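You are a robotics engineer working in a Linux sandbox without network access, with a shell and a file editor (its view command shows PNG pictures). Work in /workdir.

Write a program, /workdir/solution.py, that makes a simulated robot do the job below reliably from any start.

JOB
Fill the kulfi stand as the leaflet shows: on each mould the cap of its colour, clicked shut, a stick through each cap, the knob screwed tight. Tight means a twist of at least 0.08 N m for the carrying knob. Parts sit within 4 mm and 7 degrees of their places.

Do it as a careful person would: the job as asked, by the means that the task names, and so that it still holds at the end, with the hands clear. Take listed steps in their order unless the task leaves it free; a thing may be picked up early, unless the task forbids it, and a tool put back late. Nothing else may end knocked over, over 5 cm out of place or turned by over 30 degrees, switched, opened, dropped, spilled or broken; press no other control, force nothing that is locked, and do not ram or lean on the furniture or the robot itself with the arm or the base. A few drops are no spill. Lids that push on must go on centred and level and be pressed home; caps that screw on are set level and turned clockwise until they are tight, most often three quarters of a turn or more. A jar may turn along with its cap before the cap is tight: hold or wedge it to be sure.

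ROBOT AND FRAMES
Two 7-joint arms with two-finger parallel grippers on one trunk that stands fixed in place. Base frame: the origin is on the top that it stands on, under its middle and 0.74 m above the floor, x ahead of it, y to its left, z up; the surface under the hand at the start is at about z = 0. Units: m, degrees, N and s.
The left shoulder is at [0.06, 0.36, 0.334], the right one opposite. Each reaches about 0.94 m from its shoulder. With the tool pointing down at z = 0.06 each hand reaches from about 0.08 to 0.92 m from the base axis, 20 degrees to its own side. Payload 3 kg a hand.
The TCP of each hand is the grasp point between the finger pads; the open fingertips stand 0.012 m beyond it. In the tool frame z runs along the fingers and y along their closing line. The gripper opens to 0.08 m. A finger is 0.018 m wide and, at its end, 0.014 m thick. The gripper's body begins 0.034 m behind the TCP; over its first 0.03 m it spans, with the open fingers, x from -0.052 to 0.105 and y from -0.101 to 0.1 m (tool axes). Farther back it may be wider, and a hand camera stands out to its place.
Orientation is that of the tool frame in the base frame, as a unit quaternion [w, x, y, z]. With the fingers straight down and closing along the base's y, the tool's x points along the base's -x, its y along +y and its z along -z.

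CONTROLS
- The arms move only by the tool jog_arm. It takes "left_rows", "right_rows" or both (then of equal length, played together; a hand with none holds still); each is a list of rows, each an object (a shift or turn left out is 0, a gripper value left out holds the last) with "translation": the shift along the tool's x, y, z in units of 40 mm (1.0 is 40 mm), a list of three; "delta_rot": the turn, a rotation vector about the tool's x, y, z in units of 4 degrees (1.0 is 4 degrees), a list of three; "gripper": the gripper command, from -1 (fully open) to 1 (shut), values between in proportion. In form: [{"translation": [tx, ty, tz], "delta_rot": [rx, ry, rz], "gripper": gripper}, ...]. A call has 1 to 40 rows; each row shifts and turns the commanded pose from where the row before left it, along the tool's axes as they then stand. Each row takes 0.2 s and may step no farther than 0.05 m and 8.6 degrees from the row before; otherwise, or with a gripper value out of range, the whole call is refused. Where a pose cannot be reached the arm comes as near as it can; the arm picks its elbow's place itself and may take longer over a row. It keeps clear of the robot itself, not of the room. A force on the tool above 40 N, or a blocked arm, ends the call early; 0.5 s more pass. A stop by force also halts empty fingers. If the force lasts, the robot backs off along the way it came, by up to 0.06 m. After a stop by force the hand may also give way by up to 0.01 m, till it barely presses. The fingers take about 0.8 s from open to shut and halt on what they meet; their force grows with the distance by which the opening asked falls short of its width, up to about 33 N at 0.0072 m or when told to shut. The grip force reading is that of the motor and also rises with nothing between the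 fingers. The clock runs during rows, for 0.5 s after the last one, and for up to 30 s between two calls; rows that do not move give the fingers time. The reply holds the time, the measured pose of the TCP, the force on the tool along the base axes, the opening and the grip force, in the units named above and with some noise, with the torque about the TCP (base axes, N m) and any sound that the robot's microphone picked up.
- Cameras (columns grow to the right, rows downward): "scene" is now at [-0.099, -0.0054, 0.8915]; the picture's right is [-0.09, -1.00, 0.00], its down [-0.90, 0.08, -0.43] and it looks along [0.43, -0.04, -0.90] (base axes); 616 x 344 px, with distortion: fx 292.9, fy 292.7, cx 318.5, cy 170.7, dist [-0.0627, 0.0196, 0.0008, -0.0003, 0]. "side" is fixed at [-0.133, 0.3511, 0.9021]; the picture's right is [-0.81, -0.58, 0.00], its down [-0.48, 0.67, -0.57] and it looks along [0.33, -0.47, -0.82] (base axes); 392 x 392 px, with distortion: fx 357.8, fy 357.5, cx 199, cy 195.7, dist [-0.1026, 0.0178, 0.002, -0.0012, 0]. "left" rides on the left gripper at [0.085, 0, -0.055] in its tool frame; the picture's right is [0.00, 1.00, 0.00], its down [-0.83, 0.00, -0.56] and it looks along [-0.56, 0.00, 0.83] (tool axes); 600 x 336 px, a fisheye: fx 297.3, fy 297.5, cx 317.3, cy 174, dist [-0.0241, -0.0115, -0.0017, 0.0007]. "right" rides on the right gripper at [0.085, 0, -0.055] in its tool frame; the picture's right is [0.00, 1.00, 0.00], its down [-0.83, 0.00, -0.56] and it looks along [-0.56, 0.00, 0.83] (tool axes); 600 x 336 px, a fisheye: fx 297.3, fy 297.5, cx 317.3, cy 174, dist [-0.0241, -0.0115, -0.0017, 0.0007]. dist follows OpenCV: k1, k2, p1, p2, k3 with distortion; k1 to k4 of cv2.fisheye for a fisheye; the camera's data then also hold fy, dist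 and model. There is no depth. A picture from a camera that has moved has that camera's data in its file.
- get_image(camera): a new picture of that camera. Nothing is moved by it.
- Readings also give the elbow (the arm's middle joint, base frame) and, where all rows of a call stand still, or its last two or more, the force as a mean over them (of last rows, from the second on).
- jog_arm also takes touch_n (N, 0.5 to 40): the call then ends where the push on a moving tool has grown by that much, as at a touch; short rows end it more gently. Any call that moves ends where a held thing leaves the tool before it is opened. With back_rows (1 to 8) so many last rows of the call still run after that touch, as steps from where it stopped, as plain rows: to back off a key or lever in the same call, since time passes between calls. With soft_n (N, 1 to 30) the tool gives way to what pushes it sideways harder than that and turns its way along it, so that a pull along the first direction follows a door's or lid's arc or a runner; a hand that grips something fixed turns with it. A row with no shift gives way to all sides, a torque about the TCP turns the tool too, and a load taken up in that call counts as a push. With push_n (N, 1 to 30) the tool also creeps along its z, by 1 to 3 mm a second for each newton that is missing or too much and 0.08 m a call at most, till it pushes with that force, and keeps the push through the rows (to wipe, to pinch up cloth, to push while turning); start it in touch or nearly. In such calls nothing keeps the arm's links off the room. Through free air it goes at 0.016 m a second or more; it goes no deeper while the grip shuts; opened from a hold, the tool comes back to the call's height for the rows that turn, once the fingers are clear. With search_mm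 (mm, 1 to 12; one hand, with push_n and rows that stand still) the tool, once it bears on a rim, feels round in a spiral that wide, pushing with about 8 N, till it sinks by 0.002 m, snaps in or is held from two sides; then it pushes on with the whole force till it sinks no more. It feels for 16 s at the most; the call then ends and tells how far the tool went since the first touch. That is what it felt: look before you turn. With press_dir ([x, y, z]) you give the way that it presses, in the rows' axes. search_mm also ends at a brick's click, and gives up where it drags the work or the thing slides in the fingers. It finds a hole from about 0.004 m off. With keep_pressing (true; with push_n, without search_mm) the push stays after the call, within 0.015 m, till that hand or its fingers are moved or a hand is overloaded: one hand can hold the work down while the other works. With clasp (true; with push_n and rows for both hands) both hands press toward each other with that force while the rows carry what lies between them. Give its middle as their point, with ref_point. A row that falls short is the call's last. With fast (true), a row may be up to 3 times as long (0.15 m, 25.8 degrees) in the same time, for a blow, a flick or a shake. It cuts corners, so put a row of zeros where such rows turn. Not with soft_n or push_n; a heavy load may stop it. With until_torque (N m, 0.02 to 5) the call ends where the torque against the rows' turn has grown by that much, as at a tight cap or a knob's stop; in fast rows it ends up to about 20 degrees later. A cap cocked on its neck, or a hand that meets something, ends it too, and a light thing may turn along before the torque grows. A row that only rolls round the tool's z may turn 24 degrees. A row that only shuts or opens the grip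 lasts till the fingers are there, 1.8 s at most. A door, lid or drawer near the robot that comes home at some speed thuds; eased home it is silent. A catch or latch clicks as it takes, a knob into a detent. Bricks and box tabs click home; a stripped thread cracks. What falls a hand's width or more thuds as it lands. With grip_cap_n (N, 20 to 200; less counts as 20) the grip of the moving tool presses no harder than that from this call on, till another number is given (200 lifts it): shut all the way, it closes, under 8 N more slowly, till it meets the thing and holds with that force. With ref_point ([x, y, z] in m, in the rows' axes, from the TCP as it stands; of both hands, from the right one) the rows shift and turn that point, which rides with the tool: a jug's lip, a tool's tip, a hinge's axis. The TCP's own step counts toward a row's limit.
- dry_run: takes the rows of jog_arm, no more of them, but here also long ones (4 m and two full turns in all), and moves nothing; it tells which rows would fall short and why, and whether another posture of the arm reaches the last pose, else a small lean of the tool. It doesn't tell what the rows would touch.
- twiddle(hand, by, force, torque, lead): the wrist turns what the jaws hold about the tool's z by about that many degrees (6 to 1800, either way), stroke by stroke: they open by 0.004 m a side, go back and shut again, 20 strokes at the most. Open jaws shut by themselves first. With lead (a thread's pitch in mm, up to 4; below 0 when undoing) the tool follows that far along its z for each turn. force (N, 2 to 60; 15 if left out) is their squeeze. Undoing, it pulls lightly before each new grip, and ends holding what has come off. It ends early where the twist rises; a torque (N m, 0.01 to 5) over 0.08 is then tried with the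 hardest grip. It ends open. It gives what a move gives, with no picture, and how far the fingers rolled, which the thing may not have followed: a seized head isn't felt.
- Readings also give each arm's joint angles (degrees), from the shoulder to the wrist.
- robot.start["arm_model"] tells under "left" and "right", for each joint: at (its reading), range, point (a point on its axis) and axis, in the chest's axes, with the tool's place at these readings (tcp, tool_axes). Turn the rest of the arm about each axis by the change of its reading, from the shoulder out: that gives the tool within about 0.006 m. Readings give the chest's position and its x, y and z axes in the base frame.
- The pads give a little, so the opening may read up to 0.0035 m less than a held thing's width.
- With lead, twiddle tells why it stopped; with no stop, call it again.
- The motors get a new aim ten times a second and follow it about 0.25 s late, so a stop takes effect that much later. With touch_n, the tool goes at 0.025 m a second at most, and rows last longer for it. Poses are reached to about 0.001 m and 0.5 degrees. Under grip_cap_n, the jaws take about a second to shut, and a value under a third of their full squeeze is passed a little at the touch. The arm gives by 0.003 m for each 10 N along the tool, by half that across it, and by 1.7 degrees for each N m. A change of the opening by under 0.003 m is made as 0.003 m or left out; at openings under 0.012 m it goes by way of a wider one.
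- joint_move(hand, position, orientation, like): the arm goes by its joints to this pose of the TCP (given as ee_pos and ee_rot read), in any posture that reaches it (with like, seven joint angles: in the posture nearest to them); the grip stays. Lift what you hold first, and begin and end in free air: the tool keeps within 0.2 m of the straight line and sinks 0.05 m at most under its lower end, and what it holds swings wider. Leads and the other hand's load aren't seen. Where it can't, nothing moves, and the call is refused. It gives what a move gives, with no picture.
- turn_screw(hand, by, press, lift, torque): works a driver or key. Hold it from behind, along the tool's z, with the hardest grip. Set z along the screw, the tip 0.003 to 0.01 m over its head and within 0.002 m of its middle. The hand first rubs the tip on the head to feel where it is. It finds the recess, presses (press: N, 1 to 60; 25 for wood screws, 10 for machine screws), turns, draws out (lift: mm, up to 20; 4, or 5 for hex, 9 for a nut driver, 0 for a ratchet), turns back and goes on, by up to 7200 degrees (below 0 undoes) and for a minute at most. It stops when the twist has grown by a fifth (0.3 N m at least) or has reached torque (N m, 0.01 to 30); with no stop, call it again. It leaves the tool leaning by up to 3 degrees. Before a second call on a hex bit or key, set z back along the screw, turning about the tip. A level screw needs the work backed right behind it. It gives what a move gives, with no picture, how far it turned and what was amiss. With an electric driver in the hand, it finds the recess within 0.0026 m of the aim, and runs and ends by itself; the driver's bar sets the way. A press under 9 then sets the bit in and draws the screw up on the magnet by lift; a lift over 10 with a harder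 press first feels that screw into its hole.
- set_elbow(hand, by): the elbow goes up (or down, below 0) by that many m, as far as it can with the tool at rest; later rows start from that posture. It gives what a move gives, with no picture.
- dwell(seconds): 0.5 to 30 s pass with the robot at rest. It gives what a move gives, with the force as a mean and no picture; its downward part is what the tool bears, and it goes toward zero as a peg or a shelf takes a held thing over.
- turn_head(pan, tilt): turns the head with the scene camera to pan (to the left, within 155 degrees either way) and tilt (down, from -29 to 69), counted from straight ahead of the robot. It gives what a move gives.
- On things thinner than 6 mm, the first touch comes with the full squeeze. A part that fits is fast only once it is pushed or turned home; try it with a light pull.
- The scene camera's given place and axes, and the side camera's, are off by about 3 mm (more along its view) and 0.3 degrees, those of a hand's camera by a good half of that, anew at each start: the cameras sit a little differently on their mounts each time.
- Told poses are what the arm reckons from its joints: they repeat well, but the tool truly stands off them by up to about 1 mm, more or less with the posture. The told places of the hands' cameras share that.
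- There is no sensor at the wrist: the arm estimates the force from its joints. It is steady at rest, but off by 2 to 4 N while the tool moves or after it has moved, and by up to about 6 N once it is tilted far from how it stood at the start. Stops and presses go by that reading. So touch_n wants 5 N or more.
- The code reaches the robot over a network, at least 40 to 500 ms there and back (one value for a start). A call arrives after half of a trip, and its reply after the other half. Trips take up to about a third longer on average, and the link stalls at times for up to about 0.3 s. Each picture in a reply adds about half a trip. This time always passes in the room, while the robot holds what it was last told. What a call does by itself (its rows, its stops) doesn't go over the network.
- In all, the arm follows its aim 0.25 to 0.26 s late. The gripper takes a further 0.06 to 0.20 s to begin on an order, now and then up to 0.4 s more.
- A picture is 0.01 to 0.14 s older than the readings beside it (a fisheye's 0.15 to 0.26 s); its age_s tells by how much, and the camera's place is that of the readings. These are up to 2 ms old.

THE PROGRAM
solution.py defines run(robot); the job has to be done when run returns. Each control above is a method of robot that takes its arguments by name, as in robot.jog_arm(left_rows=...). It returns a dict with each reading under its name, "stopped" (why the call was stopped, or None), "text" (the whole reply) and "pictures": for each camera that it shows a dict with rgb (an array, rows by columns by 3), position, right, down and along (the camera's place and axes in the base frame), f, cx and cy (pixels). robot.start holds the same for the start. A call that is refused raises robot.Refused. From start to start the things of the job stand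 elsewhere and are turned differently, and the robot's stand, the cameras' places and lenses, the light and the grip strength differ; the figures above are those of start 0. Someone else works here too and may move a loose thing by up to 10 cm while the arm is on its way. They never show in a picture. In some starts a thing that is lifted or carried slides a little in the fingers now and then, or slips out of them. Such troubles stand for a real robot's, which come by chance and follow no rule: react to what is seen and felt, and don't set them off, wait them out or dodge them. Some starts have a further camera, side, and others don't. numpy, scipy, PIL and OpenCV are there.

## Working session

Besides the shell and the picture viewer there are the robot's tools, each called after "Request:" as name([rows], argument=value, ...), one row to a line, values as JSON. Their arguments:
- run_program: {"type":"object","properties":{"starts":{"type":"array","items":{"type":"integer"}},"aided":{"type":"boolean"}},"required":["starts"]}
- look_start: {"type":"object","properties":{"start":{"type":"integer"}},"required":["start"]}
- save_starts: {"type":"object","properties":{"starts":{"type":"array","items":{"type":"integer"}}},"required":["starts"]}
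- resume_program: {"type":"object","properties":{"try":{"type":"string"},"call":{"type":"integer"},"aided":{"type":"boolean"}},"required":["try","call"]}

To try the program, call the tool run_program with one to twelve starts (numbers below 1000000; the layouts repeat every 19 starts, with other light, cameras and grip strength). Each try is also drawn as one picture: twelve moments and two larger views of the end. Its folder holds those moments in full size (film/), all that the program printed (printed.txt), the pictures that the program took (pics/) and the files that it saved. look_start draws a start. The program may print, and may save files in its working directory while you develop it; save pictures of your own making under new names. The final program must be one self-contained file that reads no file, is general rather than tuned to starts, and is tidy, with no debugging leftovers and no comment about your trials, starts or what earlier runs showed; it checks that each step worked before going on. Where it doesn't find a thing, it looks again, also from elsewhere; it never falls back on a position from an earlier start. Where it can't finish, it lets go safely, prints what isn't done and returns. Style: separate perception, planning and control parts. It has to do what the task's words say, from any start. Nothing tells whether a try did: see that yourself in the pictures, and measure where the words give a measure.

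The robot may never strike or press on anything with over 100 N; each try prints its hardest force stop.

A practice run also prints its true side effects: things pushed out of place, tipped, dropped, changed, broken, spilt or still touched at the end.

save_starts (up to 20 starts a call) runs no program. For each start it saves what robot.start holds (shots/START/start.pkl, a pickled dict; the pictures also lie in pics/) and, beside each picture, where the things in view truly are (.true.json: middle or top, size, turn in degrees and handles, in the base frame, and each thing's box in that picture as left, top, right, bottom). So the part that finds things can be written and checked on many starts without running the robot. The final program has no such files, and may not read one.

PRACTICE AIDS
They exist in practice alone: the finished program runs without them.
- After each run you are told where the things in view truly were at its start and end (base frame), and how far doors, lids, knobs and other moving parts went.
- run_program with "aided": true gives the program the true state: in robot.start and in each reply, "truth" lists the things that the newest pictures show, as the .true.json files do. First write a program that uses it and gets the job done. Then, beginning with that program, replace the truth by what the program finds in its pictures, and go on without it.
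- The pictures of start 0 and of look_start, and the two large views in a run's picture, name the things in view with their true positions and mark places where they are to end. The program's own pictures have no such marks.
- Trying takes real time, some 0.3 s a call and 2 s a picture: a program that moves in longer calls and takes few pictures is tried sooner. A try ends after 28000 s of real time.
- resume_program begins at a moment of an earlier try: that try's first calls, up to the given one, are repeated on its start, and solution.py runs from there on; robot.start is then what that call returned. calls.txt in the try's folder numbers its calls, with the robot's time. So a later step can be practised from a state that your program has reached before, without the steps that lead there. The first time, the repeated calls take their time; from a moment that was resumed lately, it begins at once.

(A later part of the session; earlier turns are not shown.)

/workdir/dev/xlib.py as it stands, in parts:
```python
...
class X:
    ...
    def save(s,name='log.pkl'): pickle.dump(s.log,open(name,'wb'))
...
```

View /workdir/dev/a.png

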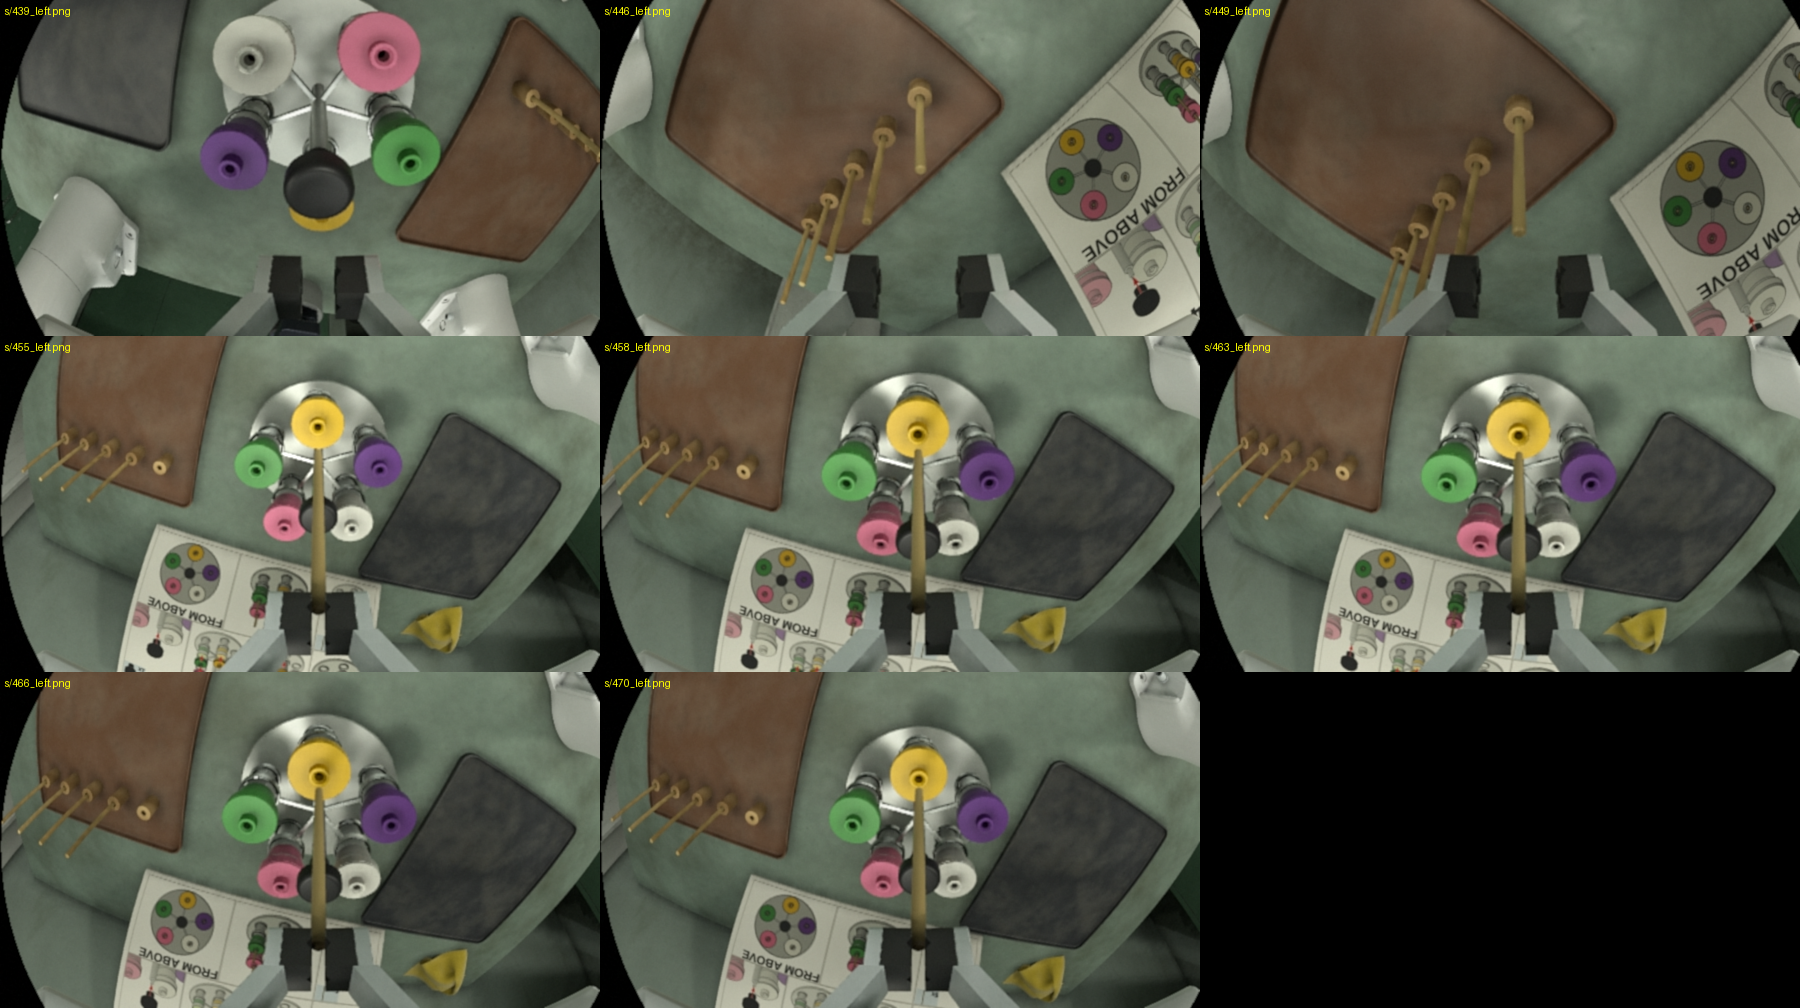

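```bash
cd /workdir; cat src/b_vision.py
```

```text
def unit(v):
    return v / np.maximum(np.linalg.norm(v, axis=-1, keepdims=True), 1e-12)


def heading(angle):
    return np.stack([np.cos(np.radians(angle)), np.sin(np.radians(angle))], -1)


@dataclass
class Body:
    """A shape at a place: its foot and the direction of its axis."""
    shape: Shape
    foot: np.ndarray
    axis: np.ndarray

    def at(self, height):
        return self.foot + height * self.axis

    @property
    def middle(self):
        return self.at(self.shape.height / 2)

    @property
    def tilt(self):
        return np.degrees(np.arccos(np.clip(self.axis[2], -1, 1)))

    @property
    def bearing(self):
        """The direction in which it leans or lies; 0 where it stands on either end."""
        return np.degrees(np.arctan2(self.axis[1], self.axis[0])) * (FALLEN < self.tilt < UPSIDE_DOWN)

    def columns(self):
        """Upright columns (x, y, radius, top) that together cover it."""
        sin, radius = np.hypot(*self.axis[:2]), self.shape.radius
        ends = self.at(np.linspace(0, self.shape.height, 2 + int(self.shape.height * sin / 0.012))[:, None])
        return [(*(first + last)[:2] / 2, radius + np.linalg.norm((last - first)[:2]) / 2,
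                 max(first[2], last[2]) + radius * sin) for first, last in zip(ends, ends[1:])]

    def ring(self, height, radius):
        """Points on a circle round the axis."""
        side = unit(np.cross(self.axis, np.eye(3)[np.abs(self.axis).argmin()]))
        return self.at(height) + radius * heading(np.arange(0, 360, 22.5)) @ [side, np.cross(self.axis, side)]

    def moved(self, motion):
        rot, shift = motion
        return Body(self.shape, rot @ self.foot + shift, rot @ self.axis)

    def contains(self, points, skin=0.0004):
        """Whether the points lie inside the solid by more than the skin."""
        rel = points - self.foot
        height = rel @ self.axis
        radius = np.sqrt(np.maximum((rel ** 2).sum(-1) - height ** 2, 0.0))
        heights, radii = zip(*self.shape.outline)
        hollow = (height > self.shape.bore[0]) & (radius < self.shape.bore[1] + skin)
        return ((height > heights[0] + skin) & (height < heights[-1] - skin)
                & (radius < np.interp(height, heights, radii) - skin) & ~hollow)

    def contour(self, eye, spacing):
        """Points on the body's edges as seen from the eye, and the edges' directions there."""
        rel = eye - self.foot
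        eye_height = rel @ self.axis
        sideways = rel - eye_height * self.axis
        front = unit(sideways + 1e-9)
        side = np.cross(self.axis, front)
        points, tangents = [], []
        for height, radius in self.shape.circles:
            count = int(np.clip(2 * np.pi * radius / spacing, 10, 120))
            angle = np.linspace(0, 2 * np.pi, count, endpoint=False)[:, None]
            points.append(self.at(height) + radius * (np.cos(angle) * front + np.sin(angle) * side))
            tangents.append(np.cos(angle) * side - np.sin(angle) * front)
        for i in self.shape.flanks:
            (low, low_radius), (high, high_radius) = self.shape.outline[i:i + 2]
            slope = (high_radius - low_radius) / (high - low)
            cos = (low_radius + slope * (eye_height - low)) / max(np.linalg.norm(sideways), 1e-6)
            if abs(cos) >= 1:
                continue
            for sin in (-np.sqrt(1 - cos ** 2), np.sqrt(1 - cos ** 2)):
                out = cos * front + sin * side
                start, end = self.at(low) + low_radius * out, self.at(high) + high_radius * out
                seen_length = np.linalg.norm(np.cross(end - start, unit(eye - (start + end) / 2)))
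                count = max(int(seen_length / spacing), 1)
                points.append(start + (end - start) * ((np.arange(count) + 0.5) / count)[:, None])
                tangents.append(np.tile(unit(end - start), (count, 1)))
        return np.vstack(points), np.vstack(tangents)


# ======================================================================================
# Perception: pictures, edges, and the fitting of bodies to them
# ======================================================================================

CAMERA_MOUNT = np.array([0.085, 0.0, -0.055])
CAMERA_AXES = np.array([[0.0, 1.0, 0.0], [-0.8269, 0.0, -0.5624], [-0.5624, 0.0, 0.8269]])
# One finger's corners (x, y beyond the pad's face, z) and the straight edges of its pad, tool axes.
FINGER_CORNERS = np.array([[x, y, z] for x in (-0.0105, 0.0105) for y, z in
                           ((0.0, 0.012), (0.0145, 0.012), (0.0, -0.007), (0.034, -0.022), (0.012, -0.034),
                            (0.034, -0.034))])
PAD_EDGES = np.array([[(0.0088, 0.002, 0.01035), (0.0088, 0.00862, 0.01035)],
                      [(0.0088, 0.00962, 0.00885), (0.0088, 0.00962, -0.00419)],
                      [(0.0068, 0.00761, -0.00569), (-0.0068, 0.00761, -0.00569)],
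                      [(-0.0088, 0.002, -0.00467), (-0.0088, 0.00762, -0.00467)]])
STILL = (np.eye(3), np.zeros(3))
TRIALS = np.random.default_rng(0).standard_normal((1200, 6))


class View:
    """A picture of a hand camera, with the place it was taken from."""

    def __init__(self, picture, tcp, opening, mount):
        self.rgb = np.asarray(picture["rgb"], np.float32)
        self.axes = np.array([picture["right"], picture["down"], picture["along"]], float)
        self.focal = np.array([picture["f"], picture["fy"]], float)
        self.centre = np.array([picture["cx"], picture["cy"]], float)
        self.distortion = np.array(picture["dist"], float)
        self.tcp = np.array(tcp, float)
        self.tool = self.axes.T @ CAMERA_AXES
        self.eye = self.tcp + self.tool @ mount
        self.opening = opening
        smooth = cv2.GaussianBlur(self.rgb, (0, 0), 0.7)
        self.gradient = [cv2.Scharr(smooth, cv2.CV_32F, dx, 1 - dx) / 32 for dx in (1, 0)]
        grain = np.median(np.linalg.norm(self.gradient[0], axis=2))
        self.faint = 1.2 + 1.5 * grain
        self.free = self._free_pixels()

    @property
    def pixels(self):
        return np.indices(self.rgb.shape[1::-1]).T

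    def _free_pixels(self):
        """Where the picture shows the room: inside the lens's circle and beside the fingers."""
        free = np.zeros(self.rgb.shape[:2], np.uint8)
        cv2.circle(free, tuple(int(c) for c in self.centre), int(self.focal[0]), 1, -1)
        free[:2], free[-2:], free[:, :2], free[:, -2:] = 0, 0, 0, 0
        for side in (-1, 1):
            corners = (FINGER_CORNERS + [0, self.opening / 2, 0]) * [1, side, 1]
            outline = self.project(self.tcp + corners @ self.tool.T)
            cv2.fillConvexPoly(free, cv2.convexHull(np.round(outline).astype(np.int32)), 0)
        return free.astype(bool)

    def project(self, points):
        local = (points - self.eye) @ self.axes.T
        off_axis = np.hypot(local[..., 0], local[..., 1]) + 1e-12
        angle = np.arctan2(off_axis, local[..., 2])
        bent = angle * np.polyval([*self.distortion[::-1], 1.0], np.minimum(angle, 1.3) ** 2)
        return local[..., :2] * (bent / off_axis)[..., None] * self.focal + self.centre

    def rays(self, pixels):
        flat = (pixels - self.centre) / self.focal
        bent = np.linalg.norm(flat, axis=-1) + 1e-12
        angle = bent
        for _ in range(4):
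            angle = bent / np.polyval([*self.distortion[::-1], 1.0], angle ** 2)
        return np.concatenate([flat * (np.sin(angle) / bent)[..., None], np.cos(angle)[..., None]], -1) @ self.axes

    def on_plane(self, pixels, height):
        rays = self.rays(pixels)
        return self.eye + rays * ((height - self.eye[2]) / np.minimum(rays[..., 2], -1e-3))[..., None]

    def shows(self, points, bodies=()):
        """Which of the points are in the picture and hidden neither by a finger nor by a body."""
        column, row = np.round(self.project(points)).astype(int).T
        seen = self.free[np.clip(row, 0, self.free.shape[0] - 1), np.clip(column, 0, self.free.shape[1] - 1)]
        towards = unit(self.eye - points)
        for body in bodies:
            reach = np.hypot(body.shape.height / 2, body.shape.radius)
            middle = body.middle - points
            along = (middle * towards).sum(1)
            near = seen & (along > -reach) & (np.linalg.norm(np.cross(middle, towards), axis=1) < reach)
            if near.any():
                steps = np.maximum(along[near, None] + np.arange(-reach, reach, 0.0012), 0.0)
                seen[near] = ~body.contains(points[near, None] + steps[..., None] * towards[near, None]).any(1)
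        return seen

    def sample(self, image, pixels):
        pixels = pixels.astype(np.float32)
        return cv2.remap(image, pixels[..., 0], pixels[..., 1], cv2.INTER_LINEAR)

    def tints(self, pixels):
        """The colours at the pixels against the fingers' grey: two log ratios of the channels, and the lightness."""
        fingers = np.array([[0.0088, side * (self.opening / 2 + 0.012), z]
                            for side in (-1, 1) for z in (-0.002, 0.002, 0.005, 0.008)])
        grey = np.median(self.sample(self.rgb, self.project(self.tcp + fingers @ self.tool.T)[None])[0], 0)
        red, green, blue = np.moveaxis(np.log((self.sample(self.rgb, pixels) + 5) / (grey + 5)), -1, 0)
        return np.stack([red - green, (red + green) / 2 - blue, (red + green + blue) / 3], -1)

    def edges_across(self, pixels, normals, reach, keep=6):
        """The offsets (px) along each normal at which an edge crosses it, and how clear each is (0 to 1)."""
        offsets = np.arange(-reach - 1, reach + 1.01, 0.5)
        along = normals[:, ::-1] * [1, -1]
        line = pixels[:, None] + offsets[:, None] * normals[:, None]
        gx, gy = (sum(self.sample(g, line + k * along[:, None]) for k in (-1, 0, 1)) / 3 for g in self.gradient)
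        across = np.linalg.norm(gx * normals[:, None, :1] + gy * normals[:, None, 1:], axis=2)
        lengthwise = np.linalg.norm(gx * along[:, None, :1] + gy * along[:, None, 1:], axis=2)
        smooth = across[:, :-2] + 2 * across[:, 1:-1] + across[:, 2:]
        before, here, after = smooth[:, :-2], smooth[:, 1:-1], smooth[:, 2:]
        strength = np.maximum(across - 1.5 * lengthwise, 0)[:, 2:-2] * ((here > before) & (here >= after))
        place = offsets[2:-2] + 0.25 * (before - after) / np.minimum(before - 2 * here + after, -1e-6)
        best = np.argsort(-strength, axis=1)[:, :keep]
        strength = np.take_along_axis(strength, best, 1)
        return np.take_along_axis(place, best, 1), strength ** 2 / (strength ** 2 + self.faint ** 2)


def visible_contour(view, bodies, others=()):
    """The edge points of the bodies that the view shows, with the edges' directions."""
    spacing = 3.5 * np.linalg.norm(bodies[0].middle - view.eye) / view.focal[0]
    points, tangents = (np.vstack(part) for part in zip(*(body.contour(view.eye, spacing) for body in bodies)))
    seen = view.shows(points, [*bodies, *others])
    return points[seen], tangents[seen]


def edge_readings(view, points, tangents, reach):
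    """For contour points: how many pixels each moves across its edge per metre, and the edges found beside it."""
    pixels = view.project(points)
    normals = unit(view.project(points + 1e-5 * tangents) - pixels)[:, ::-1] * [1, -1]
    pull = np.stack([((view.project(points + 1e-5 * axis) - pixels) * normals).sum(1) / 1e-5 for axis in np.eye(3)], 1)
    return points, pull, *view.edges_across(pixels, normals, reach)


def fit_motion(views, contour, pivot, frame, spread, reach):
    """The rigid motion that lays a contour onto the pictures' edges, and the share of it that they bear out.

    contour(view, motion) gives points and directions. spread tells how far the motion is expected to go: three
    shifts along the frame's axes (m) and three turns about them through the pivot (degrees). The search
    begins reach pixels wide and narrows down.
    """
    scale = np.r_[spread[:3], np.radians(spread[3:])]
    state, motion, support = np.zeros(6), STILL, 0.0
    widths = [w for w in (3.0, 1.6, 0.9) if w <= reach / 3.5] + [0.6, 0.6]
    for width in widths:
        contours = [(view, *contour(view, motion)) for view in views]
        readings = [edge_readings(*each, reach) for each in contours if len(each[1]) >= 12]
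        if not readings:
            return motion, 0.0
        points, pull, offsets, clarity = (np.vstack(part) for part in zip(*readings))
        lever = points - (motion[0] @ pivot + motion[1])
        jacobian = np.hstack([pull @ frame, np.cross(lever, pull) @ frame]) * scale
        weight = 60.0 / len(points)
        step = np.zeros(6)
        if width > 0.6:
            stiffness = jacobian.T @ jacobian / len(points) / (0.4 * reach) ** 2 + np.eye(6) / 1.5 ** 2
            trials = np.vstack([step, TRIALS @ np.linalg.cholesky(np.linalg.inv(stiffness)).T * (scale > 0)])
            miss = ((trials @ jacobian.T)[..., None] - offsets).astype(np.float32) / width
            score = (clarity * np.maximum(1 - miss ** 2 / 6, 0) ** 3).max(2).sum(1)
            step = trials[np.argmax(weight * score - 0.5 * ((state + trials) ** 2).sum(1))]
        for _ in range(4):
            miss = offsets - (jacobian @ step)[:, None]
            match = clarity * np.exp(-0.5 * (miss / width) ** 2)
            miss = np.take_along_axis(miss, match.argmax(1)[:, None], 1)[:, 0]
            trust = match.max(1) * weight / width ** 2
            step = step + np.linalg.solve(jacobian.T @ (jacobian * trust[:, None]) + np.eye(6),
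                                          jacobian.T @ (trust * miss) - state - step)
        state = state + step
        rot = Rotation.from_rotvec(frame @ (state * scale)[3:]).as_matrix()
        motion = rot, pivot + frame @ (state * scale)[:3] - rot @ pivot
        support, reach = match.max(1).mean(), max(2.5 * width, 2.0)
    return motion, support


def fit_bodies(views, bodies, spread, reach, others=(), pivot=None, frame=np.eye(3)):
    """Fits bodies that move as one; gives their motion and the share of their contour that is borne out."""
    def contour(view, motion):
        return visible_contour(view, [body.moved(motion) for body in bodies], others)

    return fit_motion(views, contour, bodies[0].foot if pivot is None else pivot, frame, np.array(spread), reach)


def find_mount(view):
    """Where the camera truly sits in the tool's axes, from where the finger pads show; and the fit's support."""
    share = np.linspace(0, 1, 10)[:, None, None]
    pad = (PAD_EDGES[:, 0] + share * (PAD_EDGES[:, 1] - PAD_EDGES[:, 0])).reshape(-1, 3) + [0, view.opening / 2, 0]
    along = np.tile(unit(PAD_EDGES[:, 1] - PAD_EDGES[:, 0]), (10, 1))
    points = view.tcp + np.vstack([pad, pad * [1, -1, 1]]) @ view.tool.T
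    tangents = np.vstack([along, along * [1, -1, 1]]) @ view.tool.T
    (_, shift), support = fit_motion([view], lambda _, motion: (points + motion[1], tangents), view.tcp, view.tool,
                                     np.array([0.002, 0.002, 0.002, 0, 0, 0]), 20)
    return (view.eye - shift - view.tcp) @ view.tool, support
```

```bash
cd /workdir; cat > dev/pp.py <<'E'
# usage: pp.py run first last [x0 y0 x1 y1 zoom]
import sys,glob
from PIL import Image, ImageDraw
run=sys.argv[1]; a,b=int(sys.argv[2]),int(sys.argv[3])
box=tuple(map(int,sys.argv[4:8])) if len(sys.argv)>4 else (0,0,600,336); z=float(sys.argv[8]) if len(sys.argv)>8 else 1
fs=[]
for i in range(a,b+1): fs+=sorted(glob.glob(f'runs/{run}/pics/{i:03d}_*.png'))
w,h=int((box[2]-box[0])*z),int((box[3]-box[1])*z); c=max(1,1800//w)
W=Image.new('RGB',(w*min(c,len(fs)),h*((len(fs)+c-1)//c)))
for k,f in enumerate(fs):
    im=Image.open(f).convert('RGB').crop(box).resize((w,h),Image.BICUBIC); ImageDraw.Draw(im).text((5,5),f.split('/')[-1],fill='yellow'); W.paste(im,(w*(k%c),h*(k//c)))
W.save('dev/a.png'); print([f.split('/')[-1] for f in fs])
E
python3 dev/pp.py 043_start202 471 535; cat runs/043_start202/pics/470_left.json; sed -n 370,440p runs/043_start202/calls.txt | tr '\n' ';'
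```

```text
['479_left.png', '488_right.png', '491_right.png', '497_right.png', '501_right.png', '506_right.png', '509_right.png', '514_right.png', '517_right.png', '526_right.png', '534_right.png']
{"position": [0.1996, 0.0133, 0.3482], "right": [-0.3328, 0.943, 0.0037], "down": [0.7936, 0.2779, 0.5413], "along": [0.5094, 0.1831, -0.8409], "f": 297.3, "cx": 317.3, "cy": 174.0, "fy": 297.5, "dist": [-0.0241, -0.0115, -0.0017, 0.0007], "model": "fisheye", "age_s": 0.23}370 636.8 s get_image;371 639.4 s jog_arm;372 640.5 s dwell;373 640.5 s get_image;374 642.3 s jog_arm;375 643.2 s jog_arm;376 645.5 s jog_arm;377 646.6 s jog_arm;378 647.4 s jog_arm;379 702.1 s twiddle;380 765.2 s twiddle;381 802.6 s twiddle;382 803.6 s jog_arm;383 804.8 s jog_arm;384 805.6 s jog_arm;385 807.3 s jog_arm;386 808.3 s jog_arm;387 809.4 s dwell;388 809.5 s get_image;389 813.7 s jog_arm;390 817.5 s joint_move;391 818.8 s jog_arm;392 819.8 s jog_arm;393 820.6 s jog_arm;394 821.7 s dwell;395 821.8 s get_image;396 824.3 s jog_arm;397 825.4 s dwell;398 825.5 s get_image;399 827.9 s jog_arm;400 829.0 s jog_arm;401 830.9 s jog_arm;402 833.5 s jog_arm;403 834.6 s dwell;404 834.8 s get_image;405 836.5 s jog_arm;406 837.6 s dwell;407 837.7 s get_image;408 839.2 s jog_arm;409 840.9 s jog_arm;410 841.7 s jog_arm;411 842.8 s dwell;412 842.9 s get_image;413 844.4 s jog_arm;414 845.4 s dwell;415 845.5 s get_image;416 847.1 s jog_arm;417 848.2 s dwell;418 848.3 s get_image;419 849.8 s jog_arm;420 851.2 s jog_arm;421 853.4 s jog_arm;422 857.3 s jog_arm;423 859.3 s jog_arm;424 860.5 s jog_arm;425 861.5 s jog_arm;426 862.6 s dwell;427 862.6 s get_image;428 866.5 s jog_arm;429 869.8 s joint_move;430 871.7 s joint_move;431 874.2 s joint_move;432 875.4 s jog_arm;433 876.6 s jog_arm;434 877.4 s jog_arm;435 878.5 s dwell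;436 878.6 s get_image;437 881.1 s jog_arm;438 882.2 s dwell;439 882.3 s get_image;440 884.6 s jog_arm;
```

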